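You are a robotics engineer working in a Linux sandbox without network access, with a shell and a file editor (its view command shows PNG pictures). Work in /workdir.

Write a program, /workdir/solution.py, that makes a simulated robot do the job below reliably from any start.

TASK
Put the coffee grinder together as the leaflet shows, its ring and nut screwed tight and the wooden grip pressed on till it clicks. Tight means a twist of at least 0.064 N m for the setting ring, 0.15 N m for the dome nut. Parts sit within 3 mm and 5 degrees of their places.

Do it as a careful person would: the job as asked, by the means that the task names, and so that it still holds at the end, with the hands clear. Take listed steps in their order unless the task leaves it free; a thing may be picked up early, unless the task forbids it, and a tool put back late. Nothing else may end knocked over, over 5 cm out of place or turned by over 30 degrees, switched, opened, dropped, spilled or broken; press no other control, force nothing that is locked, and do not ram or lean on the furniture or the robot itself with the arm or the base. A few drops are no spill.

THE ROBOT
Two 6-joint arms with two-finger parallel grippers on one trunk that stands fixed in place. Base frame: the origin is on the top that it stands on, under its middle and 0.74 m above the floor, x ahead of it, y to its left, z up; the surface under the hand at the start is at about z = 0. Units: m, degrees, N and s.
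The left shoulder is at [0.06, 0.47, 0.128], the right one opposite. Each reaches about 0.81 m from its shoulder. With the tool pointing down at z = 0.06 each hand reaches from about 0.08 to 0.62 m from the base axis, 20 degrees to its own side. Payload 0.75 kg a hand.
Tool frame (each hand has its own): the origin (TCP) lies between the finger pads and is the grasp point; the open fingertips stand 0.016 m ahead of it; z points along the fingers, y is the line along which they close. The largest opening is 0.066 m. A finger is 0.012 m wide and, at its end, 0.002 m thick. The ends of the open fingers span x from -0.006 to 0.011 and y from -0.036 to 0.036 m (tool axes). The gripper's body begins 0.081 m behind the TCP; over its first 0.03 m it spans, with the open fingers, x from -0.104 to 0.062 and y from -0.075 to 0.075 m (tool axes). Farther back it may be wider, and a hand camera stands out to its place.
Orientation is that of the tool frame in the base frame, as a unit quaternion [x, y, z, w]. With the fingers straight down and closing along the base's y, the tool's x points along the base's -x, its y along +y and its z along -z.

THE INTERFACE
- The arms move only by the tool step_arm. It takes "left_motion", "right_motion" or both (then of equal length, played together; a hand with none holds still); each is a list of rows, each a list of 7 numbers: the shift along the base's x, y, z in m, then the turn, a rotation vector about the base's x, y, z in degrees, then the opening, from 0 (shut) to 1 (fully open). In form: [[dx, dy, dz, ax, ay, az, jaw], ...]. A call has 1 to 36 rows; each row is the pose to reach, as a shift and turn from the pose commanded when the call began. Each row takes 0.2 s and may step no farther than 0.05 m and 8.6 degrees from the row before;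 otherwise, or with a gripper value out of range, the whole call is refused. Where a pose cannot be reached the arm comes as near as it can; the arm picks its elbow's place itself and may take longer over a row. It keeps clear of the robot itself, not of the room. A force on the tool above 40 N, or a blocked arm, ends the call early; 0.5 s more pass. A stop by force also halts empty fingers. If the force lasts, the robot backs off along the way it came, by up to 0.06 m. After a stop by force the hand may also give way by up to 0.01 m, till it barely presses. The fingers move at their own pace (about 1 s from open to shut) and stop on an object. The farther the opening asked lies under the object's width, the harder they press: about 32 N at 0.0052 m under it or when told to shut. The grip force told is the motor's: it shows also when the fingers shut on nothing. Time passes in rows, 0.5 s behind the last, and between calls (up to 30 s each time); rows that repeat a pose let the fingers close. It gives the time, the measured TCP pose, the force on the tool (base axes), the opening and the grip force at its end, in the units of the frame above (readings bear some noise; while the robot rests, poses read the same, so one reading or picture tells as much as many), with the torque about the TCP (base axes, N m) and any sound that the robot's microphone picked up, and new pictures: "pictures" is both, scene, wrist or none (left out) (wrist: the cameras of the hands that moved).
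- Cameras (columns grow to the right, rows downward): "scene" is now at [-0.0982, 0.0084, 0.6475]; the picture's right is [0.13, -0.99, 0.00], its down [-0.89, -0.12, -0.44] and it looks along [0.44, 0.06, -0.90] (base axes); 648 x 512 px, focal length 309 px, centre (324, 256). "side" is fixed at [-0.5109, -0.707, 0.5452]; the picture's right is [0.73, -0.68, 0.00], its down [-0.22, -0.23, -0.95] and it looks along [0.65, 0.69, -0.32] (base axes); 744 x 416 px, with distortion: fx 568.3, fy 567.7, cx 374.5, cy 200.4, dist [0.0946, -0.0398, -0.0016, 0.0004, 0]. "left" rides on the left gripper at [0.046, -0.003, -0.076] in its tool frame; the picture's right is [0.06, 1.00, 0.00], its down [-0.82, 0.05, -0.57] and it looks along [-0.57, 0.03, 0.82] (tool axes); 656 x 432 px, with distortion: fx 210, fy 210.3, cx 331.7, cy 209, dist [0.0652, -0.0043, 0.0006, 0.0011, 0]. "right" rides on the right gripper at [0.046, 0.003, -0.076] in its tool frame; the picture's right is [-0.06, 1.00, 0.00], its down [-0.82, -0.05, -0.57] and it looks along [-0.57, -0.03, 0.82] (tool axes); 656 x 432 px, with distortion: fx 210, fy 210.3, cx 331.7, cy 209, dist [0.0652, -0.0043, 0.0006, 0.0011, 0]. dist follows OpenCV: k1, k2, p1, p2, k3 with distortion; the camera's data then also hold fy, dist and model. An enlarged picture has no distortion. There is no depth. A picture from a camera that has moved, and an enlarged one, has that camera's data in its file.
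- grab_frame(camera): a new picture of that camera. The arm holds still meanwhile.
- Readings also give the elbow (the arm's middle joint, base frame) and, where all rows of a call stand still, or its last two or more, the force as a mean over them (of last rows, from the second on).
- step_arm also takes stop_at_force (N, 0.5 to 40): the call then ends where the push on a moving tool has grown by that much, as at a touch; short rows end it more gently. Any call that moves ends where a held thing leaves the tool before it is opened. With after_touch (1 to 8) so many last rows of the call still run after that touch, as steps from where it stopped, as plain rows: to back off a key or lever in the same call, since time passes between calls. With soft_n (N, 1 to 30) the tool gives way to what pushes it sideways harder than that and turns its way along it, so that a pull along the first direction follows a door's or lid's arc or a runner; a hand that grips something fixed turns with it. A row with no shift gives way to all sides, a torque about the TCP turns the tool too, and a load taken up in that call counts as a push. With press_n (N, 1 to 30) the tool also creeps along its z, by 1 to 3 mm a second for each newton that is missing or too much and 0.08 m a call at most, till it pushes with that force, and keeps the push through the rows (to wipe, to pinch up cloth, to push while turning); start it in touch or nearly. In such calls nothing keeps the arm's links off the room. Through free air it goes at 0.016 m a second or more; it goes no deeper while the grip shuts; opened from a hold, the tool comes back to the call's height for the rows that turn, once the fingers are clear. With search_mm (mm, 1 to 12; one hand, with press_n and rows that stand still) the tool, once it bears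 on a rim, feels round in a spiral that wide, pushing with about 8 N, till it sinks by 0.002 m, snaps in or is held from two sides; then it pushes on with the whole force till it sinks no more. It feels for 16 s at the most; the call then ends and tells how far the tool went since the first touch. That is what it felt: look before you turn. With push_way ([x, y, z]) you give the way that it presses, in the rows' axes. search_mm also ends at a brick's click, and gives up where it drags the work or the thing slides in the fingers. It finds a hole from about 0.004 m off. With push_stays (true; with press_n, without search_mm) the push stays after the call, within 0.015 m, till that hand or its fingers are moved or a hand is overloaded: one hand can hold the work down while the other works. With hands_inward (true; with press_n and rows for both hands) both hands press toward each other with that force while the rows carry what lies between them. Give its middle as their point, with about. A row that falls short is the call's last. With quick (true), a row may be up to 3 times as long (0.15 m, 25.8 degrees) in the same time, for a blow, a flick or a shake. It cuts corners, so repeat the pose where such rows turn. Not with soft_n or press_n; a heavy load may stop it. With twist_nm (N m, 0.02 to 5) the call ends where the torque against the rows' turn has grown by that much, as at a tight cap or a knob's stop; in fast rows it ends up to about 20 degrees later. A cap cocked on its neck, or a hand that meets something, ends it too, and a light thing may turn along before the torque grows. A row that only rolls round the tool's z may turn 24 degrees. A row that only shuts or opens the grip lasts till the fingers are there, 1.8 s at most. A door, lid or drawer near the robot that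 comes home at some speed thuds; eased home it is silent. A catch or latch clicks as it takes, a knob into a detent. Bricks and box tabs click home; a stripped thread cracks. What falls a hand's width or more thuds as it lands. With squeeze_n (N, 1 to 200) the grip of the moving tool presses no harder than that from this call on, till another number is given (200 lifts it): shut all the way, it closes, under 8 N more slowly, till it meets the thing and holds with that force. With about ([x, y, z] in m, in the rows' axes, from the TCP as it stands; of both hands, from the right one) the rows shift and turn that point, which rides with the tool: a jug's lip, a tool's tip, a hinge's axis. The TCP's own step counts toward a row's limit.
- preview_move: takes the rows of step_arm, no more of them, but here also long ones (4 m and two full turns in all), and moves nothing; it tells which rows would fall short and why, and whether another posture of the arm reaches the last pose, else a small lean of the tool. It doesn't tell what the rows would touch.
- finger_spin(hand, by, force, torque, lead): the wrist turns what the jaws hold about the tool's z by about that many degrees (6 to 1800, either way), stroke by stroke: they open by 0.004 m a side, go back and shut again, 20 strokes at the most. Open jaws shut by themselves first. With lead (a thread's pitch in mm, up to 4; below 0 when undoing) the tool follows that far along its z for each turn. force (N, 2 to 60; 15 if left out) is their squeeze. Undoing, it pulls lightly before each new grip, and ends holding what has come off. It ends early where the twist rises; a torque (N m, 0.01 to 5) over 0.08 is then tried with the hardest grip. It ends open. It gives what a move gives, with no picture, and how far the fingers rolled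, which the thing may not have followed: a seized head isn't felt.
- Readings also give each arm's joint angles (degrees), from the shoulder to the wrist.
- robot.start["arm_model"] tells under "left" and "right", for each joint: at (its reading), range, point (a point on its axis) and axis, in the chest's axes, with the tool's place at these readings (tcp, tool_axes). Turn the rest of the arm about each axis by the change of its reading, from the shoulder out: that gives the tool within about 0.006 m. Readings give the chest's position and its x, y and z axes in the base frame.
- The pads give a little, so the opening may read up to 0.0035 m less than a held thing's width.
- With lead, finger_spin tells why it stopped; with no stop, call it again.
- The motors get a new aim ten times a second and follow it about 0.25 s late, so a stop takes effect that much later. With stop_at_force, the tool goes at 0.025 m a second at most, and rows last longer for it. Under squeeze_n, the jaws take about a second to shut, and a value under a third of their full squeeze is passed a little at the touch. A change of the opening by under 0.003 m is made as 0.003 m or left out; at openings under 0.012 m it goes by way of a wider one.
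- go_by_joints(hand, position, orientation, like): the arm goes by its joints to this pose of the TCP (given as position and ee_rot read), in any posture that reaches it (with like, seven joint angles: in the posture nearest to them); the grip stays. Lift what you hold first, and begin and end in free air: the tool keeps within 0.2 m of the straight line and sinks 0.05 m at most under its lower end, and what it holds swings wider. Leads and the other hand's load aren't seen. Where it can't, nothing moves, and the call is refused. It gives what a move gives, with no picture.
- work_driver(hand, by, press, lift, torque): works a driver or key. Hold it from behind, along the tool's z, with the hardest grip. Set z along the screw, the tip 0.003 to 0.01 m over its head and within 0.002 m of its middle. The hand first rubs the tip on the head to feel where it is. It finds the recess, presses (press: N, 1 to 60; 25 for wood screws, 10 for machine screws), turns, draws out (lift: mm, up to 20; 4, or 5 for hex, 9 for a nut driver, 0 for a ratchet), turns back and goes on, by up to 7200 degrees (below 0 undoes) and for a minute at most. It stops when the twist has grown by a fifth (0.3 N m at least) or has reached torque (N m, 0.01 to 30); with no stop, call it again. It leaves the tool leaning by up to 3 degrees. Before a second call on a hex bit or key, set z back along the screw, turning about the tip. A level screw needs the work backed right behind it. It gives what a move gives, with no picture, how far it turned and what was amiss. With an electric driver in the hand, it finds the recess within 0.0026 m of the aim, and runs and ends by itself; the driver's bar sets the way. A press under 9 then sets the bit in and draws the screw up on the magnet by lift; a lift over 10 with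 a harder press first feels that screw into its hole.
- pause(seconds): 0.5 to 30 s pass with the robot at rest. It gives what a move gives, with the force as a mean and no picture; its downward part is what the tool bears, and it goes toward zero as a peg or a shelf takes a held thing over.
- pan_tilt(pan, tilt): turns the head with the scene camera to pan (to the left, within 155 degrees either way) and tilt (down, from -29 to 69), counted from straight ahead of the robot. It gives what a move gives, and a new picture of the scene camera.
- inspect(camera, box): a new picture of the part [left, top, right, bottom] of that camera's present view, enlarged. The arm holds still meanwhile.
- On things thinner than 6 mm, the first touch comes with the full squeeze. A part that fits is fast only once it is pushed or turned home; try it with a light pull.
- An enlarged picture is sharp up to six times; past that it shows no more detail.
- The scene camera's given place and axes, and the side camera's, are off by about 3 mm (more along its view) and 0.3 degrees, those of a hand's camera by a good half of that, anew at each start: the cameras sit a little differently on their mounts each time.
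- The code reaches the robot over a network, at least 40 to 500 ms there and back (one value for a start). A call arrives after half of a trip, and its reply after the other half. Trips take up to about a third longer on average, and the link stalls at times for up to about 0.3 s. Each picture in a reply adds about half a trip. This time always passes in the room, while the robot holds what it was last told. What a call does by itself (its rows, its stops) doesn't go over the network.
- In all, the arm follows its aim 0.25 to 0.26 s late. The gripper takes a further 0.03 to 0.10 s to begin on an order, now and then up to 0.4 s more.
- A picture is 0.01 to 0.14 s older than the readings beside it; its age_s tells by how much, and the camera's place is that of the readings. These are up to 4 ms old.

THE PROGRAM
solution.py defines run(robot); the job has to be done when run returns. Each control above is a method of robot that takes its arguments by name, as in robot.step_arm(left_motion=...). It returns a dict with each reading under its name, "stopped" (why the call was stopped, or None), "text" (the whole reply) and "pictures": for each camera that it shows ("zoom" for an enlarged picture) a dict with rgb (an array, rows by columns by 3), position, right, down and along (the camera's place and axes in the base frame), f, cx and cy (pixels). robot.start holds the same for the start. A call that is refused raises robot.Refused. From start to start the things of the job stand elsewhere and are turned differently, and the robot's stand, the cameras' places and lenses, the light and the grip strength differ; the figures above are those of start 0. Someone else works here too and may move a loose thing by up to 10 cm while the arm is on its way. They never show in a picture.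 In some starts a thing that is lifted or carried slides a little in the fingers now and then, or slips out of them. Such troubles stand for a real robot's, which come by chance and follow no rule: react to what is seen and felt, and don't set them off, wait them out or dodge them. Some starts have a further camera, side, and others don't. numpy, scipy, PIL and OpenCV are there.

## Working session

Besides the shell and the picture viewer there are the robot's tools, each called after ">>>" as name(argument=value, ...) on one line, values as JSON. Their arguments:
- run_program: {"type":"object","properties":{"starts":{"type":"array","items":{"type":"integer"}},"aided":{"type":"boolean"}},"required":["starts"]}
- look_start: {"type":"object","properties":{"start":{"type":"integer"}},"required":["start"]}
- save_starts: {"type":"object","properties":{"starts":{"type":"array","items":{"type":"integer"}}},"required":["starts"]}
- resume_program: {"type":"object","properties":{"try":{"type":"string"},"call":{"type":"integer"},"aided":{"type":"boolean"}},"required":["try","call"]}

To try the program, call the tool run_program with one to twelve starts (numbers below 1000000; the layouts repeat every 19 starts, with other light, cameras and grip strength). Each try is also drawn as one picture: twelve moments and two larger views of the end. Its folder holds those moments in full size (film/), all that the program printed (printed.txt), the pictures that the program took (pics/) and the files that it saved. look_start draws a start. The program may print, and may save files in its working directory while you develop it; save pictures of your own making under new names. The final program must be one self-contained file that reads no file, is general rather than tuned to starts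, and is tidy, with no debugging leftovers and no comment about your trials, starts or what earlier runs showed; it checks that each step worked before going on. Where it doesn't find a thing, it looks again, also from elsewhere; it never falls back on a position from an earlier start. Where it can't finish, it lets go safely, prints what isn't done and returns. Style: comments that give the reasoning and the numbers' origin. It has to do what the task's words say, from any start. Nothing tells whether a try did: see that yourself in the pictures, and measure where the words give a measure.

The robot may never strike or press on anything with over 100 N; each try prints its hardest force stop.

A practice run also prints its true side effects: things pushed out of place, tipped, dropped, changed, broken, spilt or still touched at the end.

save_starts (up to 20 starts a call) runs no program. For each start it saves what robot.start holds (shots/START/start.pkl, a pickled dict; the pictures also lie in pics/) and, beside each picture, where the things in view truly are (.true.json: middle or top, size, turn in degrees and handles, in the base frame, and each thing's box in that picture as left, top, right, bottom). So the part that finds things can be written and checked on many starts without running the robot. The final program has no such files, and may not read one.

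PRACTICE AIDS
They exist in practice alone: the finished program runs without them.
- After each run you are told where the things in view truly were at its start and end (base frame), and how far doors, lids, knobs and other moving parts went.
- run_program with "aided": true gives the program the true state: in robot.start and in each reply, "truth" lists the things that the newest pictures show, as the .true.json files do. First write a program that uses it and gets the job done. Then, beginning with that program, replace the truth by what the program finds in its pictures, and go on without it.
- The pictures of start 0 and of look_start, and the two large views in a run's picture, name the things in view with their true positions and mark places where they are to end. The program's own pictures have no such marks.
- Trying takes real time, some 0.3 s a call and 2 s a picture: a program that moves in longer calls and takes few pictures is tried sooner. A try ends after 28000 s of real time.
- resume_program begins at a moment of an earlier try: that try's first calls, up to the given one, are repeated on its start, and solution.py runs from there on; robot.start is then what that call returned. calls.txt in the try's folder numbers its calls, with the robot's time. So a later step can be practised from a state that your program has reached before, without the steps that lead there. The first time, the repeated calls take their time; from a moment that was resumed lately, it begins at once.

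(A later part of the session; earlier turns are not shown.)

>>> run_program(starts=[203,212,213,214,215,216,217,218,219,220,221,222])

```text
start 203: the program ran to its end; ended at 1467 s after 751 calls; force stops 0; side effects: none; picture: runs/040_start203/film.png
truly, at the start (base frame, m): grinder body middle [0.327, 0.197, 0.049], turned 119.0 degrees; grounds drawer middle [0.107, 0.32, 0.02], turned 96.0 degrees; ring burr middle [0.118, 0.615, 0.012], turned -133.0 degrees; burr shaft middle [0.324, -0.034, 0.075], turned -97.0 degrees; spring middle [0.478, 0.202, 0.012], turned 36.0 degrees; copper hopper middle [0.343, 0.559, 0.03], turned 107.0 degrees; star washer middle [0.271, 0.028, 0.02], turned -97.0 degrees; spacer middle [0.101, 0.246, 0.007], turned -158.0 degrees; crank middle [0.467, 0.004, 0.013], turned -167.0 degrees; setting ring middle [0.272, 0.381, 0.007], turned -62.0 degrees; dome nut middle [0.299, -0.12, 0.01], turned -27.0 degrees; wooden grip middle [0.291, -0.174, 0.018], turned 72.0 degrees; grinder leaflet middle [0.553, 0.496, 0.133], turned -89.0 degrees; amber pane middle [0.285, -0.343, 0.046], turned -90.0 degrees; blue pane middle [0.37, -0.343, 0.046], turned -90.0 degrees; tulip pane middle [0.2, -0.343, 0.046], turned -90.0 degrees
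truly, at the end (base frame, m): grinder body middle [0.215, 0.153, 0.049], turned 98.0 degrees; grounds drawer middle [0.234, 0.155, 0.032], turned 98.0 degrees; ring burr middle [0.215, 0.153, 0.087], turned 99.0 degrees; burr shaft middle [0.215, 0.154, 0.121], turned 91.0 degrees; spring middle [0.215, 0.153, 0.11], turned -124.0 degrees; copper hopper middle [0.216, 0.154, 0.119], turned -82.0 degrees; star washer middle [0.216, 0.154, 0.154], turned -81.0 degrees; spacer middle [0.216, 0.154, 0.163], turned -89.0 degrees; crank middle [0.209, 0.196, 0.182], turned 99.0 degrees; setting ring middle [0.216, 0.154, 0.146], turned -112.0 degrees; dome nut middle [0.216, 0.154, 0.188], turned 146.0 degrees; wooden grip middle [0.203, 0.239, 0.195], turned 151.0 degrees; grinder leaflet middle [0.553, 0.496, 0.133], turned -89.0 degrees; tulip pane middle [0.2, -0.343, 0.046], turned -90.0 degrees; amber pane middle [0.285, -0.343, 0.046], turned -90.0 degrees
Trouble: the grounds drawer is not where it was.
The grinder is put together.

start 212: the program ran to its end; ended at 1234 s after 673 calls; force stops 0; side effects: none; picture: runs/040_start212/film.png
truly, at the start (base frame, m): grinder body middle [0.216, 0.126, 0.049], turned -86.0 degrees; grounds drawer middle [0.154, 0.274, 0.02], turned -70.0 degrees; ring burr middle [0.019, 0.301, 0.012], turned -138.0 degrees; burr shaft middle [0.243, -0.251, 0.075], turned -96.0 degrees; spring middle [0.358, -0.155, 0.012], turned 144.0 degrees; copper hopper middle [0.353, 0.216, 0.03], turned 6.0 degrees; star washer middle [0.189, -0.19, 0.02], turned -96.0 degrees; spacer middle [0.08, 0.033, 0.007], turned -161.0 degrees; crank middle [0.461, -0.201, 0.013], turned 4.0 degrees; setting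 ring middle [0.341, 0.044, 0.007], turned 52.0 degrees; dome nut middle [0.129, 0.003, 0.01], turned -83.0 degrees; wooden grip middle [0.254, -0.027, 0.018], turned 82.0 degrees; parts board middle [0.166, -0.217, 0.015], turned -96.0 degrees; grinder leaflet middle [0.559, 0.29, 0.133], turned -90.0 degrees; leaf pane middle [0.285, -0.457, 0.046], turned -90.0 degrees; amber pane middle [0.37, -0.457, 0.046], turned -90.0 degrees
truly, at the end (base frame, m): grinder body middle [0.221, 0.107, 0.049], turned -168.0 degrees; grounds drawer middle [0.218, 0.125, 0.032], turned -168.0 degrees; ring burr middle [0.222, 0.107, 0.087], turned -168.0 degrees; burr shaft middle [0.221, 0.107, 0.121], turned -174.0 degrees; spring middle [0.221, 0.107, 0.11], turned 85.0 degrees; copper hopper middle [0.222, 0.107, 0.119], turned -168.0 degrees; star washer middle [0.222, 0.107, 0.154], turned -122.0 degrees; spacer middle [0.222, 0.107, 0.163], turned 153.0 degrees; crank middle [0.18, 0.098, 0.182], turned -168.0 degrees; setting ring middle [0.222, 0.107, 0.146], turned 141.0 degrees; dome nut middle [0.221, 0.107, 0.187], turned 57.0 degrees; wooden grip middle [0.138, 0.089, 0.196], turned 45.0 degrees; tulip pane middle [0.2, -0.543, 0.046], turned -90.0 degrees; amber pane middle [0.285, -0.543, 0.046], turned -90.0 degrees; blue pane middle [0.37, -0.543, 0.046], turned -90.0 degrees; blue pane middle [0.2, -0.457, 0.046], turned -90.0 degrees
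truly, parts that move: hall door handle turns from 0 (shut) to 40 (open) degrees: -0 at the start, -0 to -0 on the way, -0 at the end
The grinder is put together.

start 213: the program ran to its end; ended at 1297 s after 705 calls; force stops 0; side effects: none; picture: runs/040_start213/film.png
truly, at the start (base frame, m): grinder body middle [0.366, 0.14, 0.049], turned -82.0 degrees; grounds drawer middle [0.238, 0.354, 0.02], turned 108.0 degrees; ring burr middle [0.234, 0.466, 0.012], turned 167.0 degrees; burr shaft middle [0.366, -0.239, 0.075], turned -115.0 degrees; spring middle [0.414, 0.034, 0.012], turned 124.0 degrees; copper hopper middle [0.415, 0.359, 0.03], turned -146.0 degrees; star washer middle [0.335, -0.164, 0.02], turned -115.0 degrees; spacer middle [0.221, 0.071, 0.007], turned 37.0 degrees; crank middle [0.214, 0.006, 0.013], turned -169.0 degrees; setting ring middle [0.191, 0.172, 0.007], turned 123.0 degrees; dome nut middle [0.474, 0.056, 0.01], turned -1.0 degrees; wooden grip middle [0.476, -0.05, 0.018], turned 4.0 degrees; parts board middle [0.304, -0.182, 0.015], turned -115.0 degrees; leaf pane middle [0.335, -0.407, 0.046], turned -90.0 degrees; blue pane middle [0.25, -0.407, 0.046], turned -90.0 degrees; amber pane middle [0.42, -0.407, 0.046], turned -90.0 degrees
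truly, at the end (base frame, m): grinder body middle [0.278, 0.051, 0.049], turned 178.0 degrees; grounds drawer middle [0.279, 0.069, 0.032], turned 178.0 degrees; ring burr middle [0.277, 0.051, 0.087], turned 179.0 degrees; burr shaft middle [0.277, 0.051, 0.121], turned 171.0 degrees; spring middle [0.277, 0.051, 0.11], turned -12.0 degrees; copper hopper middle [0.278, 0.051, 0.119], turned -2.0 degrees; star washer middle [0.278, 0.051, 0.154], turned -92.0 degrees; spacer middle [0.278, 0.051, 0.163], turned 124.0 degrees; crank middle [0.235, 0.052, 0.182], turned 178.0 degrees; setting ring middle [0.278, 0.051, 0.146], turned 156.0 degrees; dome nut middle [0.277, 0.05, 0.187], turned 178.0 degrees; wooden grip middle [0.192, 0.053, 0.196], turned -85.0 degrees; tulip pane middle [0.25, -0.493, 0.046], turned -90.0 degrees; amber pane middle [0.335, -0.493, 0.046], turned -90.0 degrees; blue pane middle [0.42, -0.493, 0.046], turned -90.0 degrees; blue pane middle [0.25, -0.407, 0.046], turned -90.0 degrees
truly, parts that move: hall door handle turns from 0 (shut) to 40 (open) degrees: -0 at the start, -0 to -0 on the way, -0 at the end
The grinder is put together.

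start 214: the program ran to its end; ended at 1415 s after 705 calls; force stops 0; side effects: none; picture: runs/040_start214/film.png
truly, at the start (base frame, m): grinder body middle [0.315, 0.027, 0.049], turned -7.0 degrees; grounds drawer middle [0.255, 0.175, 0.02], turned -109.0 degrees; ring burr middle [0.202, 0.527, 0.012], turned 38.0 degrees; burr shaft middle [0.359, -0.153, 0.075], turned -84.0 degrees; spring middle [0.175, -0.125, 0.02], turned -174.0 degrees; copper hopper middle [0.326, 0.373, 0.03], turned -89.0 degrees; star washer middle [0.293, -0.105, 0.02], turned -84.0 degrees; spacer middle [0.127, -0.091, 0.007], turned -171.0 degrees; crank middle [0.452, -0.084, 0.013], turned 146.0 degrees; setting ring middle [0.481, 0.003, 0.007], turned 91.0 degrees; dome nut middle [0.148, 0.205, 0.01], turned -3.0 degrees; wooden grip middle [0.063, 0.095, 0.018], turned -81.0 degrees; parts board middle [0.277, -0.137, 0.015], turned -84.0 degrees; grinder leaflet middle [0.528, 0.249, 0.133], turned -92.0 degrees; leaf pane middle [0.285, -0.407, 0.046], turned -90.0 degrees; amber pane middle [0.37, -0.407, 0.046], turned -90.0 degrees
truly, at the end (base frame, m): grinder body middle [0.229, 0.03, 0.049], turned 153.0 degrees; grounds drawer middle [0.238, 0.047, 0.032], turned 153.0 degrees; ring burr middle [0.229, 0.031, 0.087], turned -26.0 degrees; burr shaft middle [0.229, 0.031, 0.121], turned 147.0 degrees; spring middle [0.229, 0.03, 0.11], turned 19.0 degrees; copper hopper middle [0.23, 0.031, 0.119], turned -27.0 degrees; star washer middle [0.23, 0.031, 0.154], turned -72.0 degrees; spacer middle [0.23, 0.031, 0.163], turned 115.0 degrees; crank middle [0.191, 0.05, 0.182], turned 154.0 degrees; setting ring middle [0.23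, 0.031, 0.146], turned 140.0 degrees; dome nut middle [0.229, 0.031, 0.187], turned 176.0 degrees; wooden grip middle [0.153, 0.069, 0.196], turned -124.0 degrees; tulip pane middle [0.2, -0.493, 0.046], turned -90.0 degrees; amber pane middle [0.285, -0.493, 0.046], turned -90.0 degrees; blue pane middle [0.37, -0.493, 0.046], turned -90.0 degrees; blue pane middle [0.2, -0.407, 0.046], turned -90.0 degrees
truly, parts that move: hall door handle turns from 0 (shut) to 40 (open) degrees: -0 at the start, -0 to -0 on the way, -0 at the end
The grinder is put together.

start 215: the program ran to its end; ended at 1393 s after 670 calls; force stops 0; side effects: none; picture: runs/040_start215/film.png
truly, at the start (base frame, m): grinder body middle [0.267, 0.018, 0.049], turned -100.0 degrees; grounds drawer middle [0.285, 0.328, 0.02], turned 107.0 degrees; ring burr middle [0.429, 0.253, 0.012], turned -69.0 degrees; burr shaft middle [0.415, -0.275, 0.075], turned -90.0 degrees; spring middle [0.196, -0.172, 0.012], turned 51.0 degrees; copper hopper middle [0.318, 0.171, 0.03], turned 76.0 degrees; star washer middle [0.355, -0.22, 0.02], turned -90.0 degrees; spacer middle [0.394, -0.061, 0.007], turned 173.0 degrees; crank middle [0.308, -0.352, 0.013], turned 14.0 degrees; setting ring middle [0.179, 0.26, 0.007], turned 90.0 degrees; dome nut middle [0.348, -0.089, 0.01], turned 86.0 degrees; wooden grip middle [0.13, -0.159, 0.018], turned 75.0 degrees; parts board middle [0.335, -0.25, 0.015], turned -90.0 degrees; grinder leaflet middle [0.598, 0.2, 0.133], turned -86.0 degrees; leaf pane middle [0.335, -0.507, 0.046], turned -90.0 degrees; blue pane middle [0.25, -0.507, 0.046], turned -90.0 degrees
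truly, at the end (base frame, m): grinder body middle [0.236, 0.033, 0.049], turned -161.0 degrees; grounds drawer middle [0.23, 0.051, 0.032], turned -161.0 degrees; ring burr middle [0.236, 0.033, 0.087], turned 19.0 degrees; burr shaft middle [0.236, 0.033, 0.121], turned -167.0 degrees; spring middle [0.237, 0.033, 0.11], turned -50.0 degrees; copper hopper middle [0.236, 0.033, 0.119], turned -161.0 degrees; star washer middle [0.236, 0.033, 0.154], turned -27.0 degrees; spacer middle [0.236, 0.033, 0.163], turned -158.0 degrees; crank middle [0.196, 0.019, 0.182], turned -160.0 degrees; setting ring middle [0.236, 0.033, 0.146], turned 79.0 degrees; dome nut middle [0.236, 0.033, 0.187], turned -115.0 degrees; wooden grip middle [0.156, 0.004, 0.196], turned -93.0 degrees; tulip pane middle [0.25, -0.593, 0.046], turned -90.0 degrees; amber pane middle [0.335, -0.593, 0.046], turned -90.0 degrees; blue pane middle [0.25, -0.507, 0.046], turned -90.0 degrees; leaf pane middle [0.335, -0.507, 0.046], turned -90.0 degrees
truly, parts that move: hall door turns from 0 (shut) to 100 (open) degrees: 69 at the start, 69 to 69 on the way, 69 at the end; hall door handle turns from 0 (shut) to 40 (open) degrees: -0 at the start, -0 to -0 on the way, -0 at the end
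The grinder is put together.

start 216: the program ran to its end; ended at 1266 s after 729 calls; force stops 0; side effects: none; picture: runs/040_start216/film.png
truly, at the start (base frame, m): grinder body middle [0.264, 0.134, 0.049], turned -19.0 degrees; grounds drawer middle [0.191, 0.281, 0.02], turned -105.0 degrees; ring burr middle [0.223, 0.455, 0.012], turned -177.0 degrees; burr shaft middle [0.496, -0.16, 0.075], turned -127.0 degrees; spring middle [0.283, 0.017, 0.012], turned 116.0 degrees; copper hopper middle [0.422, 0.289, 0.03], turned -32.0 degrees; star washer middle [0.481, -0.08, 0.02], turned -127.0 degrees; spacer middle [0.384, 0.068, 0.007], turned 165.0 degrees; crank middle [0.391, -0.117, 0.021], turned 66.0 degrees; setting ring middle [0.392, 0.186, 0.007], turned -143.0 degrees; dome nut middle [0.087, 0.062, 0.01], turned 144.0 degrees; wooden grip middle [0.402, -0.311, 0.018], turned -150.0 degrees; parts board middle [0.447, -0.092, 0.015], turned -127.0 degrees; leaf pane middle [0.335, -0.407, 0.046], turned -90.0 degrees; blue pane middle [0.25, -0.407, 0.046], turned -90.0 degrees; amber pane middle [0.42, -0.407, 0.046], turned -90.0 degrees
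truly, at the end (base frame, m): grinder body middle [0.217, 0.133, 0.049], turned 2.0 degrees; grounds drawer middle [0.218, 0.114, 0.032], turned 2.0 degrees; ring burr middle [0.216, 0.132, 0.087], turned -177.0 degrees; burr shaft middle [0.217, 0.133, 0.121], turned -7.0 degrees; spring middle [0.218, 0.132, 0.11], turned 159.0 degrees; copper hopper middle [0.217, 0.133, 0.119], turned 2.0 degrees; star washer middle [0.217, 0.133, 0.154], turned -133.0 degrees; spacer middle [0.218, 0.133, 0.163], turned 152.0 degrees; crank middle [0.26, 0.133, 0.182], turned 0.0 degrees; setting ring middle [0.217, 0.133, 0.146], turned -158.0 degrees; dome nut middle [0.218, 0.133, 0.187], turned 90.0 degrees; wooden grip middle [0.304, 0.133, 0.195], turned 28.0 degrees; tulip pane middle [0.25, -0.493, 0.046], turned -90.0 degrees; amber pane middle [0.335, -0.493, 0.046], turned -90.0 degrees; blue pane middle [0.42, -0.493, 0.046], turned -90.0 degrees; blue pane middle [0.25, -0.407, 0.046], turned -90.0 degrees
truly, parts that move: hall door handle turns from 0 (shut) to 40 (open) degrees: -0 at the start, -0 to -0 on the way, -0 at the end
Trouble: the grounds drawer is not where it was.
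The grinder is put together.

start 217: the program ran to its end; ended at 1627 s after 769 calls; force stops 0; side effects: none; picture: runs/040_start217/film.png
truly, at the start (base frame, m): grinder body middle [0.332, 0.085, 0.049], turned -15.0 degrees; grounds drawer middle [0.247, 0.241, 0.02], turned -38.0 degrees; ring burr middle [0.296, 0.491, 0.012], turned 13.0 degrees; burr shaft middle [0.335, -0.133, 0.075], turned -95.0 degrees; spring middle [0.414, -0.058, 0.012], turned -155.0 degrees; copper hopper middle [0.42, 0.346, 0.03], turned -3.0 degrees; star washer middle [0.28, -0.073, 0.02], turned -95.0 degrees; spacer middle [0.073, -0.101, 0.007], turned 90.0 degrees; crank middle [0.159, 0.117, 0.013], turned 20.0 degrees; setting ring middle [0.416, -0.17, 0.007], turned -145.0 degrees; dome nut middle [0.272, -0.205, 0.01], turned 149.0 degrees; wooden grip middle [0.382, 0.22, 0.018], turned -129.0 degrees; parts board middle [0.257, -0.102, 0.015], turned -95.0 degrees; leaf pane middle [0.335, -0.407, 0.046], turned -90.0 degrees; blue pane middle [0.25, -0.407, 0.046], turned -90.0 degrees; amber pane middle [0.42, -0.407, 0.046], turned -90.0 degrees
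truly, at the end (base frame, m): grinder body middle [0.321, 0.053, 0.049], turned -150.0 degrees; grounds drawer middle [0.312, 0.069, 0.032], turned -150.0 degrees; ring burr middle [0.322, 0.053, 0.087], turned 31.0 degrees; burr shaft middle [0.321, 0.053, 0.121], turned -157.0 degrees; spring middle [0.321, 0.053, 0.11], turned 179.0 degrees; copper hopper middle [0.321, 0.053, 0.119], turned 30.0 degrees; star washer middle [0.321, 0.053, 0.154], turned -104.0 degrees; spacer middle [0.321, 0.052, 0.163], turned -13.0 degrees; crank middle [0.285, 0.03, 0.182], turned -149.0 degrees; setting ring middle [0.321, 0.053, 0.146], turned -160.0 degrees; dome nut middle [0.321, 0.052, 0.187], turned 31.0 degrees; wooden grip middle [0.248, 0.008, 0.195], turned 170.0 degrees; tulip pane middle [0.25, -0.493, 0.046], turned -90.0 degrees; amber pane middle [0.335, -0.493, 0.046], turned -90.0 degrees; blue pane middle [0.42, -0.493, 0.046], turned -90.0 degrees; blue pane middle [0.25, -0.407, 0.046], turned -90.0 degrees
truly, parts that move: hall door handle turns from 0 (shut) to 40 (open) degrees: -0 at the start, -0 to -0 on the way, -0 at the end
Trouble: the body is not where it was.
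Trouble: the burr shaft has slid in the fingers.
The grinder is put together.

start 218: the program ran to its end; ended at 1274 s after 651 calls; force stops 0; side effects: none; picture: runs/040_start218/film.png
truly, at the start (base frame, m): grinder body middle [0.319, 0.083, 0.049], turned -84.0 degrees; grounds drawer middle [0.235, 0.255, 0.02], turned 89.0 degrees; ring burr middle [0.157, 0.339, 0.012], turned 128.0 degrees; burr shaft middle [0.429, -0.164, 0.075], turned -85.0 degrees; spring middle [0.423, -0.014, 0.012], turned 125.0 degrees; copper hopper middle [0.425, 0.223, 0.03], turned -98.0 degrees; star washer middle [0.365, -0.114, 0.02], turned -85.0 degrees; spacer middle [0.376, -0.278, 0.007], turned -4.0 degrees; crank middle [0.186, -0.018, 0.013], turned -172.0 degrees; setting ring middle [0.503, 0.007, 0.007], turned 44.0 degrees; dome nut middle [0.333, -0.284, 0.01], turned -7.0 degrees; wooden grip middle [0.28, -0.026, 0.018], turned 52.0 degrees; parts board middle [0.348, -0.145, 0.015], turned -85.0 degrees; leaf pane middle [0.335, -0.407, 0.046], turned -90.0 degrees; blue pane middle [0.25, -0.407, 0.046], turned -90.0 degrees; amber pane middle [0.42, -0.407, 0.046], turned -90.0 degrees
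truly, at the end (base frame, m): grinder body middle [0.313, 0.096, 0.049], turned -144.0 degrees; grounds drawer middle [0.303, 0.111, 0.032], turned -144.0 degrees; ring burr middle [0.313, 0.096, 0.087], turned 35.0 degrees; burr shaft middle [0.313, 0.096, 0.121], turned -152.0 degrees; spring middle [0.313, 0.096, 0.11], turned 16.0 degrees; copper hopper middle [0.313, 0.096, 0.119], turned -144.0 degrees; star washer middle [0.313, 0.096, 0.154], turned -8.0 degrees; spacer middle [0.313, 0.096, 0.163], turned 77.0 degrees; crank middle [0.278, 0.072, 0.182], turned -146.0 degrees; setting ring middle [0.313, 0.096, 0.146], turned 37.0 degrees; dome nut middle [0.313, 0.095, 0.187], turned -56.0 degrees; wooden grip middle [0.242, 0.047, 0.195], turned -26.0 degrees; tulip pane middle [0.25, -0.493, 0.046], turned -90.0 degrees; amber pane middle [0.335, -0.493, 0.046], turned -90.0 degrees; blue pane middle [0.42, -0.493, 0.046], turned -90.0 degrees; blue pane middle [0.25, -0.407, 0.046], turned -90.0 degrees
truly, parts that move: hall door handle turns from 0 (shut) to 40 (open) degrees: -0 at the start, -0 to -0 on the way, -0 at the end
The grinder is put together.

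start 219: the program ran to its end; ended at 1474 s after 753 calls; force stops 0; side effects: none; picture: runs/040_start219/film.png
truly, at the start (base frame, m): grinder body middle [0.145, 0.236, 0.049], turned 68.0 degrees; grounds drawer middle [0.412, 0.136, 0.02], turned 128.0 degrees; ring burr middle [0.319, 0.561, 0.012], turned 0.0 degrees; burr shaft middle [0.394, -0.078, 0.075], turned -89.0 degrees; spring middle [0.373, 0.281, 0.012], turned -115.0 degrees; copper hopper middle [0.389, 0.404, 0.03], turned 145.0 degrees; star washer middle [0.333, -0.024, 0.02], turned -89.0 degrees; spacer middle [0.418, 0.035, 0.007], turned -163.0 degrees; crank middle [0.274, 0.075, 0.013], turned 118.0 degrees; setting ring middle [0.312, 0.253, 0.007], turned 175.0 degrees; dome nut middle [0.181, 0.11, 0.01], turned 19.0 degrees; wooden grip middle [0.267, -0.186, 0.018], turned -35.0 degrees; amber pane middle [0.335, -0.393, 0.046], turned -90.0 degrees; tulip pane middle [0.25, -0.393, 0.046], turned -90.0 degrees; blue pane middle [0.42, -0.393, 0.046], turned -90.0 degrees; leaf pane middle [0.335, -0.307, 0.046], turned -90.0 degrees
truly, at the end (base frame, m): grinder body middle [0.221, 0.09, 0.049], turned 68.0 degrees; grounds drawer middle [0.239, 0.084, 0.032], turned 68.0 degrees; ring burr middle [0.221, 0.09, 0.087], turned -111.0 degrees; burr shaft middle [0.222, 0.091, 0.121], turned 60.0 degrees; spring middle [0.221, 0.091, 0.11], turned -36.0 degrees; copper hopper middle [0.222, 0.09, 0.119], turned 68.0 degrees; star washer middle [0.222, 0.09, 0.154], turned -67.0 degrees; spacer middle [0.222, 0.09, 0.163], turned -178.0 degrees; crank middle [0.239, 0.129, 0.182], turned 67.0 degrees; setting ring middle [0.222, 0.09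, 0.146], turned 150.0 degrees; dome nut middle [0.222, 0.091, 0.187], turned 112.0 degrees; wooden grip middle [0.256, 0.169, 0.196], turned -178.0 degrees; tulip pane middle [0.25, -0.393, 0.046], turned -90.0 degrees; amber pane middle [0.335, -0.393, 0.046], turned -90.0 degrees; blue pane middle [0.42, -0.393, 0.046], turned -90.0 degrees
Trouble: the copper hopper is not where it was.
The grinder is put together.

start 220: the program ran to its end; ended at 1303 s after 716 calls; force stops 0; side effects: none; picture: runs/040_start220/film.png
truly, at the start (base frame, m): grinder body middle [0.292, 0.051, 0.049], turned 8.0 degrees; grounds drawer middle [0.119, 0.173, 0.02], turned -165.0 degrees; ring burr middle [0.258, 0.277, 0.012], turned -96.0 degrees; burr shaft middle [0.375, -0.218, 0.075], turned -93.0 degrees; spring middle [0.399, -0.098, 0.012], turned -177.0 degrees; copper hopper middle [0.376, 0.352, 0.03], turned -45.0 degrees; star washer middle [0.318, -0.16, 0.02], turned -93.0 degrees; spacer middle [0.27, -0.075, 0.007], turned 32.0 degrees; crank middle [0.165, 0.033, 0.013], turned 112.0 degrees; setting ring middle [0.325, 0.203, 0.007], turned 28.0 degrees; dome nut middle [0.264, -0.338, 0.01], turned -129.0 degrees; wooden grip middle [0.46, -0.057, 0.018], turned -179.0 degrees; parts board middle [0.296, -0.189, 0.015], turned -93.0 degrees; grinder leaflet middle [0.559, 0.29, 0.133], turned -90.0 degrees; leaf pane middle [0.285, -0.457, 0.046], turned -90.0 degrees; blue pane middle [0.2, -0.457, 0.046], turned -90.0 degrees
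truly, at the end (base frame, m): grinder body middle [0.316, 0.071, 0.049], turned -132.0 degrees; grounds drawer middle [0.302, 0.083, 0.032], turned -133.0 degrees; ring burr middle [0.317, 0.071, 0.087], turned -132.0 degrees; burr shaft middle [0.316, 0.071, 0.121], turned -139.0 degrees; spring middle [0.317, 0.07, 0.11], turned 126.0 degrees; copper hopper middle [0.317, 0.071, 0.119], turned -132.0 degrees; star washer middle [0.317, 0.071, 0.154], turned -42.0 degrees; spacer middle [0.317, 0.07, 0.163], turned 9.0 degrees; crank middle [0.288, 0.039, 0.182], turned -132.0 degrees; setting ring middle [0.317, 0.071, 0.146], turned -79.0 degrees; dome nut middle [0.316, 0.07, 0.187], turned -177.0 degrees; wooden grip middle [0.259, 0.007, 0.195], turned 128.0 degrees; tulip pane middle [0.2, -0.543, 0.046], turned -90.0 degrees; amber pane middle [0.285, -0.543, 0.046], turned -90.0 degrees; blue pane middle [0.37, -0.543, 0.046], turned -90.0 degrees; blue pane middle [0.2, -0.457, 0.046], turned -90.0 degrees
truly, parts that move: hall door handle turns from 0 (shut) to 40 (open) degrees: -0 at the start, -0 to -0 on the way, -0 at the end
The grinder is put together.

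start 221: the program ran to its end; ended at 776 s after 476 calls; force stops 0; side effects: none; picture: runs/040_start221/film.png
truly, at the start (base frame, m): grinder body middle [0.201, 0.162, 0.049], turned -178.0 degrees; grounds drawer middle [0.259, 0.314, 0.02], turned -78.0 degrees; ring burr middle [0.122, 0.301, 0.012], turned 161.0 degrees; burr shaft middle [0.39, -0.246, 0.075], turned -112.0 degrees; spring middle [0.465, 0.072, 0.012], turned -82.0 degrees; copper hopper middle [0.275, 0.48, 0.03], turned 152.0 degrees; star washer middle [0.355, -0.172, 0.02], turned -112.0 degrees; spacer middle [0.347, 0.178, 0.007], turned 36.0 degrees; crank middle [0.228, -0.183, 0.029], turned 159.0 degrees; setting ring middle [0.528, 0.098, 0.007], turned -164.0 degrees; dome nut middle [0.3, 0.03, 0.01], turned 135.0 degrees; wooden grip middle [0.424, 0.299, 0.018], turned 5.0 degrees; parts board middle [0.325, -0.193, 0.015], turned -112.0 degrees; leaf pane middle [0.335, -0.407, 0.046], turned -90.0 degrees; blue pane middle [0.25, -0.407, 0.046], turned -90.0 degrees; amber pane middle [0.42, -0.407, 0.046], turned -90.0 degrees
truly, at the end (base frame, m): grinder body middle [0.216, 0.128, 0.049], turned -178.0 degrees; grounds drawer middle [0.215, 0.146, 0.032], turned -178.0 degrees; ring burr middle [0.216, 0.127, 0.087], turned -178.0 degrees; burr shaft middle [0.216, 0.128, 0.121], turned -56.0 degrees; spring middle [0.216, 0.127, 0.11], turned 26.0 degrees; copper hopper middle [0.216, 0.127, 0.119], turned -178.0 degrees; star washer middle [0.216, 0.127, 0.154], turned -134.0 degrees; spacer middle [0.217, 0.127, 0.163], turned -6.0 degrees; crank middle [0.228, -0.183, 0.029], turned 158.0 degrees; setting ring middle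 [0.216, 0.127, 0.146], turned 95.0 degrees; dome nut middle [0.3, 0.03, 0.01], turned 135.0 degrees; wooden grip middle [0.424, 0.299, 0.018], turned 5.0 degrees; tulip pane middle [0.25, -0.493, 0.046], turned -90.0 degrees; amber pane middle [0.335, -0.493, 0.046], turned -90.0 degrees; blue pane middle [0.42, -0.493, 0.046], turned -90.0 degrees; blue pane middle [0.25, -0.407, 0.046], turned -90.0 degrees
truly, parts that move: hall door handle turns from 0 (shut) to 40 (open) degrees: -0 at the start, -0 to -0 on the way, -0 at the end
Trouble: neither hand can move the crank.
Trouble: neither hand can move the crank.
Trouble: neither hand can move the crank.
Trouble: neither hand can move the crank.
Not done: crank on, dome nut on, dome nut tight, wooden grip on, wooden grip pressed, last check

start 222: the program ran to its end; ended at 1306 s after 727 calls; force stops 0; side effects: none; picture: runs/040_start222/film.png
truly, at the start (base frame, m): grinder body middle [0.327, 0.197, 0.049], turned 119.0 degrees; grounds drawer middle [0.107, 0.32, 0.02], turned 96.0 degrees; ring burr middle [0.118, 0.615, 0.012], turned -133.0 degrees; burr shaft middle [0.324, -0.034, 0.075], turned -97.0 degrees; spring middle [0.478, 0.202, 0.012], turned 36.0 degrees; copper hopper middle [0.343, 0.559, 0.03], turned 107.0 degrees; star washer middle [0.271, 0.028, 0.02], turned -97.0 degrees; spacer middle [0.101, 0.246, 0.007], turned -158.0 degrees; crank middle [0.467, 0.004, 0.013], turned -167.0 degrees; setting ring middle [0.272, 0.381, 0.007], turned -62.0 degrees; dome nut middle [0.299, -0.12, 0.01], turned -27.0 degrees; wooden grip middle [0.291, -0.174, 0.018], turned 72.0 degrees; amber pane middle [0.285, -0.343, 0.046], turned -90.0 degrees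; blue pane middle [0.37, -0.343, 0.046], turned -90.0 degrees; tulip pane middle [0.2, -0.343, 0.046], turned -90.0 degrees; leaf pane middle [0.285, -0.257, 0.046], turned -90.0 degrees
truly, at the end (base frame, m): grinder body middle [0.221, 0.148, 0.049], turned 98.0 degrees; grounds drawer middle [0.239, 0.15, 0.032], turned 98.0 degrees; ring burr middle [0.221, 0.148, 0.087], turned 98.0 degrees; burr shaft middle [0.221, 0.149, 0.121], turned 90.0 degrees; spring middle [0.221, 0.149, 0.11], turned -109.0 degrees; copper hopper middle [0.221, 0.148, 0.119], turned -82.0 degrees; star washer middle [0.221, 0.148, 0.154], turned -82.0 degrees; spacer middle [0.221, 0.149, 0.163], turned -90.0 degrees; crank middle [0.218, 0.191, 0.182], turned 95.0 degrees; setting ring middle [0.221, 0.148, 0.146], turned -116.0 degrees; dome nut middle [0.221, 0.149, 0.187], turned 95.0 degrees; wooden grip middle [0.214, 0.234, 0.195], turned 162.0 degrees; grinder leaflet middle [0.553, 0.496, 0.133], turned -89.0 degrees; tulip pane middle [0.2, -0.343, 0.046], turned -90.0 degrees; amber pane middle [0.285, -0.343, 0.046], turned -90.0 degrees
The grinder is put together.
```

```bash
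cd /workdir; tail -40 runs/040_start221/calls.txt | awk '{printf "%s | ", $0; if (NR%5==0) print ""}'; ls runs/040_start221/pics | grep png | sort -n | tail -40 | tr '\n' ' '; grep -n "neither hand can move" -B62 -A12 dev/src/70_hands.py
```

```text
437 713.9 s step_arm | 438 715.0 s pan_tilt | 439 715.1 s grab_frame | 440 715.3 s inspect | 441 715.5 s inspect | 
442 715.7 s inspect | 443 715.9 s inspect | 444 716.1 s inspect | 445 721.2 s step_arm | 446 722.6 s step_arm | 
447 722.7 s inspect | 448 722.8 s inspect | 449 731.5 s step_arm | 450 733.5 s step_arm | 451 734.6 s pan_tilt | 
452 734.8 s grab_frame | 453 734.9 s inspect | 454 735.2 s inspect | 455 735.4 s inspect | 456 735.6 s inspect | 
457 735.8 s inspect | 458 741.5 s step_arm | 459 743.5 s step_arm | 460 743.6 s inspect | 461 743.8 s inspect | 
462 752.5 s step_arm | 463 754.5 s step_arm | 464 755.6 s pan_tilt | 465 755.7 s grab_frame | 466 755.9 s inspect | 
467 756.1 s inspect | 468 756.4 s inspect | 469 756.5 s inspect | 470 756.8 s inspect | 471 762.6 s step_arm | 
472 764.8 s step_arm | 473 764.9 s inspect | 474 765.0 s inspect | 475 773.6 s step_arm | 476 775.6 s step_arm | 
434_zoom.png 441_zoom.png 444_zoom.png 447_zoom.png 449_zoom.png 455_zoom.png 457_zoom.png 458_zoom.png 459_zoom.png 474_zoom.png 477_zoom.png 479_zoom.png 480_zoom.png 484_scene.png 485_scene.png 486_zoom.png 487_zoom.png 488_zoom.png 489_zoom.png 490_zoom.png 493_zoom.png 494_zoom.png 497_scene.png 498_scene.png 499_zoom.png 500_zoom.png 501_zoom.png 502_zoom.png 503_zoom.png 506_zoom.png 507_zoom.png 510_scene.png 511_scene.png 512_zoom.png 513_zoom.png 514_zoom.png 515_zoom.png 516_zoom.png 519_zoom.png 520_zoom.png 261-    arm.travel(aim(deep + 0.03))
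262-    see_load(cell, arm)
263-    if deep:
264-        cell.look(arm, BOARD)
265-    arm.line(aim(deep + 0.008), speed=0.06)
266-    if deep:
267-        arm.settle(aim(deep + 0.008), MM, cell.belief.values[part][:3, 3])
268-    if lower(cell, arm, aim, -3 * MM) > 0.012:
269-        raise Trouble(f'the {part} does not come down')
270-    let_go(cell, arm, None, apply(frame, part.hull)[:, 2].max() + 0.025)
271-    now = cell.frame_of(part)
272-    if is_upright(frame):
273-        cell.presume(part, pose((*now[:2, 3], frame[2, 3]), rz(yaw_of(now))), [9, 9, 0.3], [0.2, 0.2, 9])
274-    else:  # it may roll
275-        cell.belief.loosen(part, spread([4, 4, 1], [4, 4, 8]) + spread(0, [0, 0, 15], now), part.shape.middle)
276-    if not cell.look(arm, part, least=0.4 if is_upright(frame) else part.shows):
277-        cell.lose(part)
278-        raise Trouble(f'the {part} did not stay where it was put')
279-
280-
281-def resting(part, spot, axes):
282-    """The pose of a part that rests with its middle over a spot."""
283-    return pose(spot - axes @ part.shape.middle * (1, 1, 0) - UP * np.min(part.shape.corners @ axes[2]), axes)
284-
285-
286-def on_table(part, spot, yaws=YAWS, tilt=0):
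287-    """Goals for setting a part down. Their keys are the yaw and, for a part that isn't on its foot,
288-    how it is rolled. It mustn't be propped up by a tab."""
289-    heights = {roll: resting(part, spot, ry(tilt) @ rz(roll))[2, 3] for roll in (rad(ALL_ROUND) if tilt else [0])}
290-    rolls = [roll for roll, height in heights.items() if height < min(heights.values()) + MM]
291-    return {(yaw, roll): [shifted(resting(part, spot, rz(yaw) @ ry(tilt) @ rz(roll)), UP * up) for up in (0.002, 0.03)]
292-            for yaw in yaws for roll in rolls}
293-
294-
295-def carry(cell, part, places, way):
296-    arm, grasp, key = way
297-    take(cell, arm, part, grasp)
298-    set_down(cell, arm, shifted(places[key][0], -UP * 0.002))
299-
300-
301-def could_bring(cell, part, frame, goals, limit=4):
302-    with cell.supposing(part, frame):
303-        return best_way(cell, part, goals, limit=limit) is not None
304-
305-
306-def move_aside(cell, part, goals, bodies=()):
307-    """Stands a part on a free spot from which it can be brought to one of the goals. If the body is yet
308-    to be slid, that spot is clear of the given poses, and any such spot does at a pinch."""
309-    spots, options = free_spots(cell, part, bodies), grasps(part, edges=True)
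310-    if not best_way(cell, part, {0: [shifted(cell.frame_of(part), UP * 0.03)]}, options=options):
311-        options = grasps(part, edges=True, leans=STEEP)
312-    for choosy, spot in itertools.product((True, False)[:1 + bool(bodies)], spots[:30] + spots[30::3] + spots[31::3]):
313-        if not best_way(cell, part, on_table(part, spot), options=options):
314-            continue
315-        yaws = YAWS
316-        if choosy:
317-            with cell.supposing(BODY, bodies[-1] if bodies else cell.frame_of(BODY)):
318-                good = [yaw for yaw in (YAWS if part.repeats else YAWS[:1]) if could_bring(cell, part, resting(part, spot, rz(yaw)), goals)]
319-            yaws = YAWS if good and not part.repeats else good
320-        places = on_table(part, spot, yaws)
321-        if way := best_way(cell, part, places, options=options):
322-            return carry(cell, part, places, way)
323:    raise Trouble(f'neither hand can move the {part}')
324-
325-
326-def turn_up(cell, part, goals=None):
327-    """At the table a hand can turn a fallen part by a good right angle. If that doesn't bring it onto its
328-    foot, it is laid on its side, or at least elsewhere, so that the next move gets it further."""
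329-    spots, now = free_spots(cell, part), lean_of(cell.frame_of(part))
330-    tilts = [tilt for tilt in part.tilts[part is SHAFT:] if now - rad(115) < tilt < now + rad(20)]
331-    for tilt, spot in itertools.product(tilts, spots[:6] + spots[6:200:8]):
332-        places = on_table(part, spot, YAWS, tilt)
333-        further = goals or on_table(part, spot, YAWS, part.tilts[int(tilt > rad(100))])
334-        while way := best_way(cell, part, places):
335-            if not tilt or could_bring(cell, part, places[way[2]][0], further, 5):
```

View /workdir/runs/040_start221/film.png

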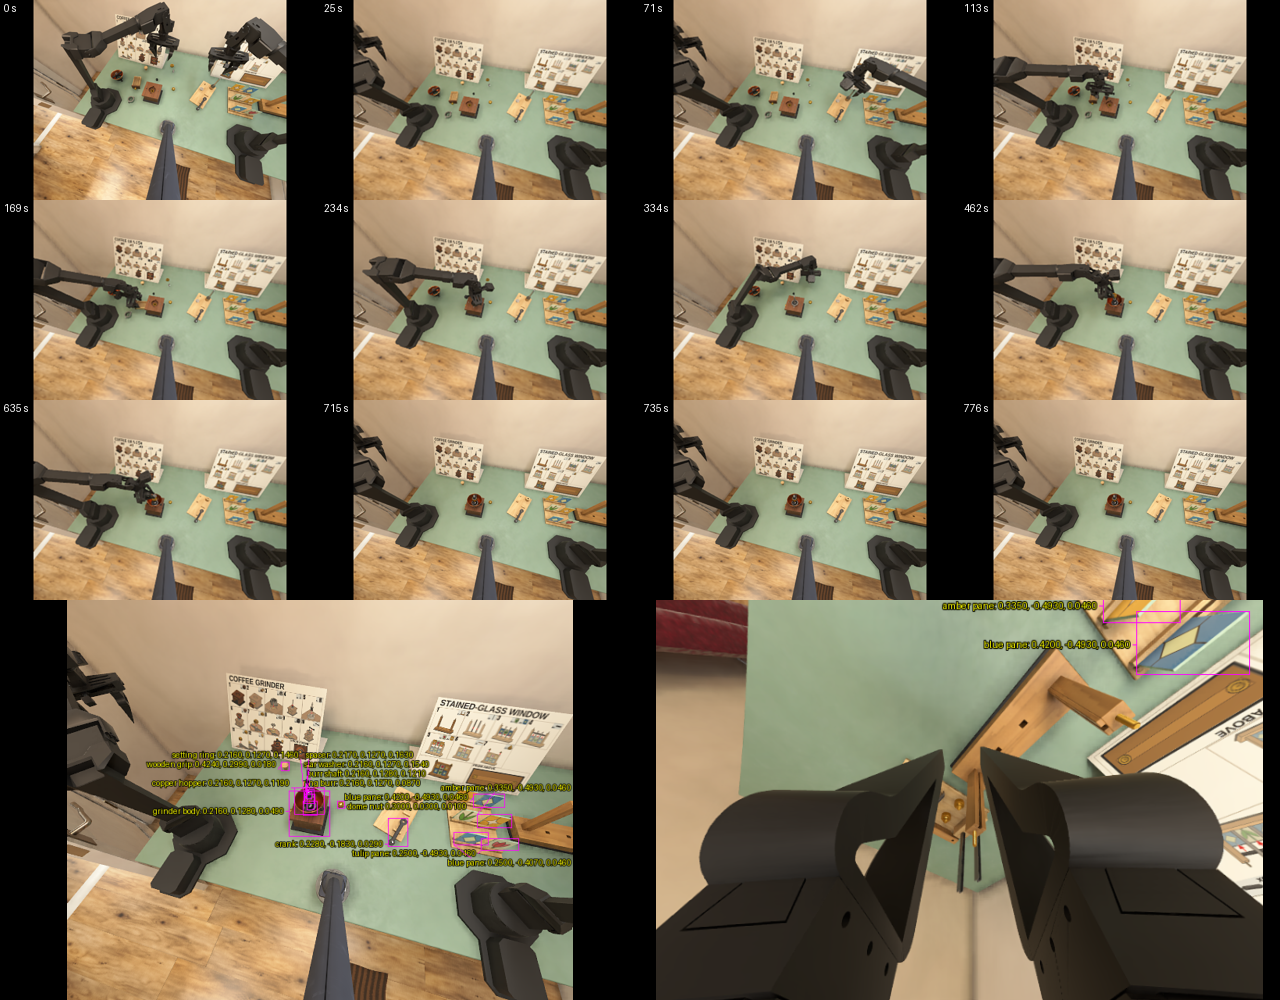

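```bash
cd /workdir; python3 - <<'E'
import cv2, numpy as np, glob, os
ims=[]
for n in (477,479,480,486,487,488,489,490,493,494,519,520):
    f=f'runs/040_start221/pics/{n}_zoom.png'
    im=cv2.imread(f)
    s=min(400/im.shape[1],320/im.shape[0]); im=cv2.resize(im,None,fx=s,fy=s,interpolation=cv2.INTER_AREA)
    c=np.zeros((320,400,3),np.uint8); c[:im.shape[0],:im.shape[1]]=im; cv2.putText(c,os.path.basename(f),(5,20),0,0.7,(0,255,255),2); ims.append(c)
cv2.imwrite('pics/g221.png',np.vstack([np.hstack(ims[i:i+4]) for i in (0,4,8)]))
E
grep -n "^def fetch" -A45 dev/src/70_hands.py dev/src/78_room.py; grep -n "^def best_way" -A40 dev/src/70_hands.py; grep -n "^def grasps" -A22 dev/src/70_hands.py;  grep -n "^def burden" -A28 dev/src/*.py; grep -n "ON_BOARD" dev/src/*.py
```

```text
dev/src/70_hands.py:341:def fetch(cell, part, goals):
dev/src/70_hands.py-342-    """Takes a part so that it can be brought to one of the goals, by way of the table if need be.
dev/src/70_hands.py-343-    Gives the arm and the goal's key."""
dev/src/70_hands.py-344-    for arm in cell.arms:
dev/src/70_hands.py-345-        if arm.load is part:
dev/src/70_hands.py-346-            back = inv(cell.belief.values[part])
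dev/src/70_hands.py-347-            return arm, min(goals, key=lambda key: burden(cell, arm, [each @ back for each in goals[key]], arm.width() + LOOSE, (part,)))
dev/src/70_hands.py-348-    for _ in range(3):
dev/src/70_hands.py-349-        way = best_way(cell, part, goals)
dev/src/70_hands.py-350-        if way:
dev/src/70_hands.py-351-            take(cell, way[0], part, way[1])
dev/src/70_hands.py-352-            return way[0], way[2]
dev/src/70_hands.py-353-        (move_aside if is_upright(cell.frame_of(part)) else turn_up)(cell, part, goals)
dev/src/70_hands.py-354-    raise Trouble(f'neither hand can bring the {part} to its place')
80:def best_way(cell, part, goals, without=(), limit=np.inf, options=None):
81-    """The easiest way to take a part and bring it to one of the goals, which are lists of its poses. The options
82-    are other grasps than the usual ones. Gives the arm, the grasp's two poses and the goal's key, or None."""
83-    frame, known = cell.frame_of(part), {}
84-    least, best = limit, None
85-    options = (options or grasps(part)) if is_upright(frame) else fallen_grasps(part, frame)
86-    for (cost, grasp, held), arm in itertools.product(options, cell.arms):
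87-        if cost >= least:
88-            break
89-        keys = [key for key, goal in goals.items() if is_handy(goal[0] @ held)]
90-        out, above = way_out(frame, part, grasp)
91-        picks = [shifted(frame @ grasp, shift) for shift in (out * 0.002, out * 0.015, out * (above + 0.03), UP * 0.03)]
92-        cost += 1.5 * sum(failure[:2] == (part, arm) and norm(rotvec(failure[2].T @ grasp[:3, :3])) < rad(25) for failure in cell.failed)
93-        cost += burden(cell, arm, picks, part.width_at(grasp) + SPARE, (part, *without)) if keys else np.inf
94-        for key in keys:
95-            if cost >= least:
96-                break
97-            puts = [each @ held for each in goals[key]]
98-            same = (arm, *np.round(puts[0].ravel(), 3))  # a round part comes to the same pose in many ways
99-            if same not in known:
100-                known[same] = burden(cell, arm, puts, part.width_at(grasp) + LOOSE, (part, *without)) + 4 * abs(puts[0][2, 1])
101-            if cost + known[same] < least:
102-                least, best = cost + known[same], (arm, (grasp, held), key)
103-    return best
104-
105-
106-def make_way(cell, *busy):
107-    for arm in cell.arms:
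108-        if arm not in busy:
109-            arm.park()
110-
111-
112-def close_on(cell, arm, part, grasp, held):
113-    """Comes down on a part, looking twice on the way, and shuts the fingers."""
114-    def aim(up):
115-        return shifted(cell.frame_of(part) @ grasp, out * up)
116-
117-    def is_there(doubt):
118-        cell.belief.loosen(part, spread([doubt, doubt, 0], [0, 0, doubt * (1.3 if part is BODY else 4.5)]), part.shape.middle)
119-        return cell.look(arm, part, least=min(0.4, part.shows - 0.1))
120-
43:def grasps(part, edges=False, leans=LEANS):
44-    """Ways to take a part, the plainest first: a cost, the tool's pose on the part as the fingers shut,
45-    and its pose afterwards. A hand that is tipped to one side pulls the part straight between its pads."""
46-    options = []
47-    for hold, tip in [(part.holds[0], tip) for tip in rad([0, 9, -9])] + [(hold, 0) for hold in part.edges * edges]:
48-        for lean, facing in itertools.product(rad(leans[:-1] if part is SHAFT else leans), hold.facings):
49-            held = hand_at(hold.point + UP * dip(lean), facing, lean)
50-            cost = abs(lean) / rad(30) + 2.5 * bool(tip) + 2 * (hold is not part.holds[0])
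51-            options.append((cost, held @ pose(GRIP_POINT, rx(tip)) @ pose(-GRIP_POINT), held))
52-    return sorted(options, key=lambda option: option[0])
53-
54-
55-def fallen_grasps(part, frame):
56-    """The same for a part that has fallen over. The hand comes from its top end or from its foot. Square to
57-    its axis the fingers reach 3 mm deeper, or they would have it by their very tips; the hopper has no room for that.
58-    The shaft is taken where it balances, since its cone would swing it round between the pads."""
59-    options = []
60-    for lean in rad(np.arange(-180, 180, 7.5)):
61-        point, _, facings = part.holds[int(np.cos(lean) < 0 or part is SHAFT)]
62-        point = np.r_[point[:2], max(point[2], 3 * MM + dip(lean))]
63-        if len(facings) > 8:
64-            facings = rad(ALL_ROUND) + bearing(frame[2])
65-        for facing in facings if part is not HOPPER or abs(np.cos(lean)) > 0.49 else ():
dev/src/70_hands.py:16:def burden(cell, arm, frames, opening, without=()):
dev/src/70_hands.py-17-    """How awkward it is for the hand to be at these poses: near things, or near the end of a joint's
dev/src/70_hands.py-18-    range. Infinite where it can't be. Only the fingertips may come right down to the table."""
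dev/src/70_hands.py-19-    path = []
dev/src/70_hands.py-20-    for frame in frames:
dev/src/70_hands.py-21-        path.append(arm.joints_for(frame))
dev/src/70_hands.py-22-        if np.any((path[-1] < LOWEST) | (path[-1] > HIGHEST)):
dev/src/70_hands.py-23-            return np.inf
dev/src/70_hands.py-24-    balls = np.array([arm.balls(q, min(opening, WIDEST)) for q in path])
dev/src/70_hands.py-25-    if np.min(balls[..., 2] - 1.25 * balls[..., 3]) < -MM:
dev/src/70_hands.py-26-        return np.inf
dev/src/70_hands.py-27-    room = cell.distance(balls, (TABLE, *cell.arms, *without))
dev/src/70_hands.py-28-    spare = np.minimum(path - LOWEST, HIGHEST - path) / rad([5, 10, 25, 10, 12, 40])
dev/src/70_hands.py-29-    strain = np.sum(np.maximum(1 - spare, 0) ** 2, axis=1).max() + 0.05 * abs(path[0][5])
dev/src/70_hands.py-30-    return strain + np.mean(np.maximum(1 - room / 0.012, 0) ** 2) * 4 if room.min() > MM else np.inf
dev/src/70_hands.py-31-
dev/src/70_hands.py-32-
dev/src/70_hands.py-33-def is_handy(frame, slope=0.3):
dev/src/70_hands.py-34-    """Whether the hand points down within 60 degrees, with its fingers closing about level."""
dev/src/70_hands.py-35-    return frame[2, 2] < -0.49 and abs(frame[2, 1]) < slope
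dev/src/70_hands.py-36-
dev/src/70_hands.py-37-
dev/src/70_hands.py-38-def dip(lean):
dev/src/70_hands.py-39-    """A leaning fingertip has one corner lower."""
dev/src/70_hands.py-40-    return max(6.1 * np.sin(lean), -4 * np.sin(lean)) * MM
dev/src/70_hands.py-41-
dev/src/70_hands.py-42-
dev/src/70_hands.py-43-def grasps(part, edges=False, leans=LEANS):
dev/src/70_hands.py-44-    """Ways to take a part, the plainest first: a cost, the tool's pose on the part as the fingers shut,
dev/src/75_find.py:14:ON_BOARD = {SHAFT: (0.025, 0.08, 0.008), WASHER: (-0.03, 0.02, 0.018)}  # in its socket, and on its peg
dev/src/75_find.py:123:    if part in ON_BOARD and BOARD in cell.things():
dev/src/75_find.py:124:        return cell.frame_of(BOARD) @ pose(ON_BOARD[part]), spread([1.5, 1.5, 0.3], [0.7, 0.7, 15])
dev/src/90_run.py:26:            socket = [apply(cell.frame_of(BOARD), ON_BOARD[SHAFT])] if BOARD in cell.things() else []
```

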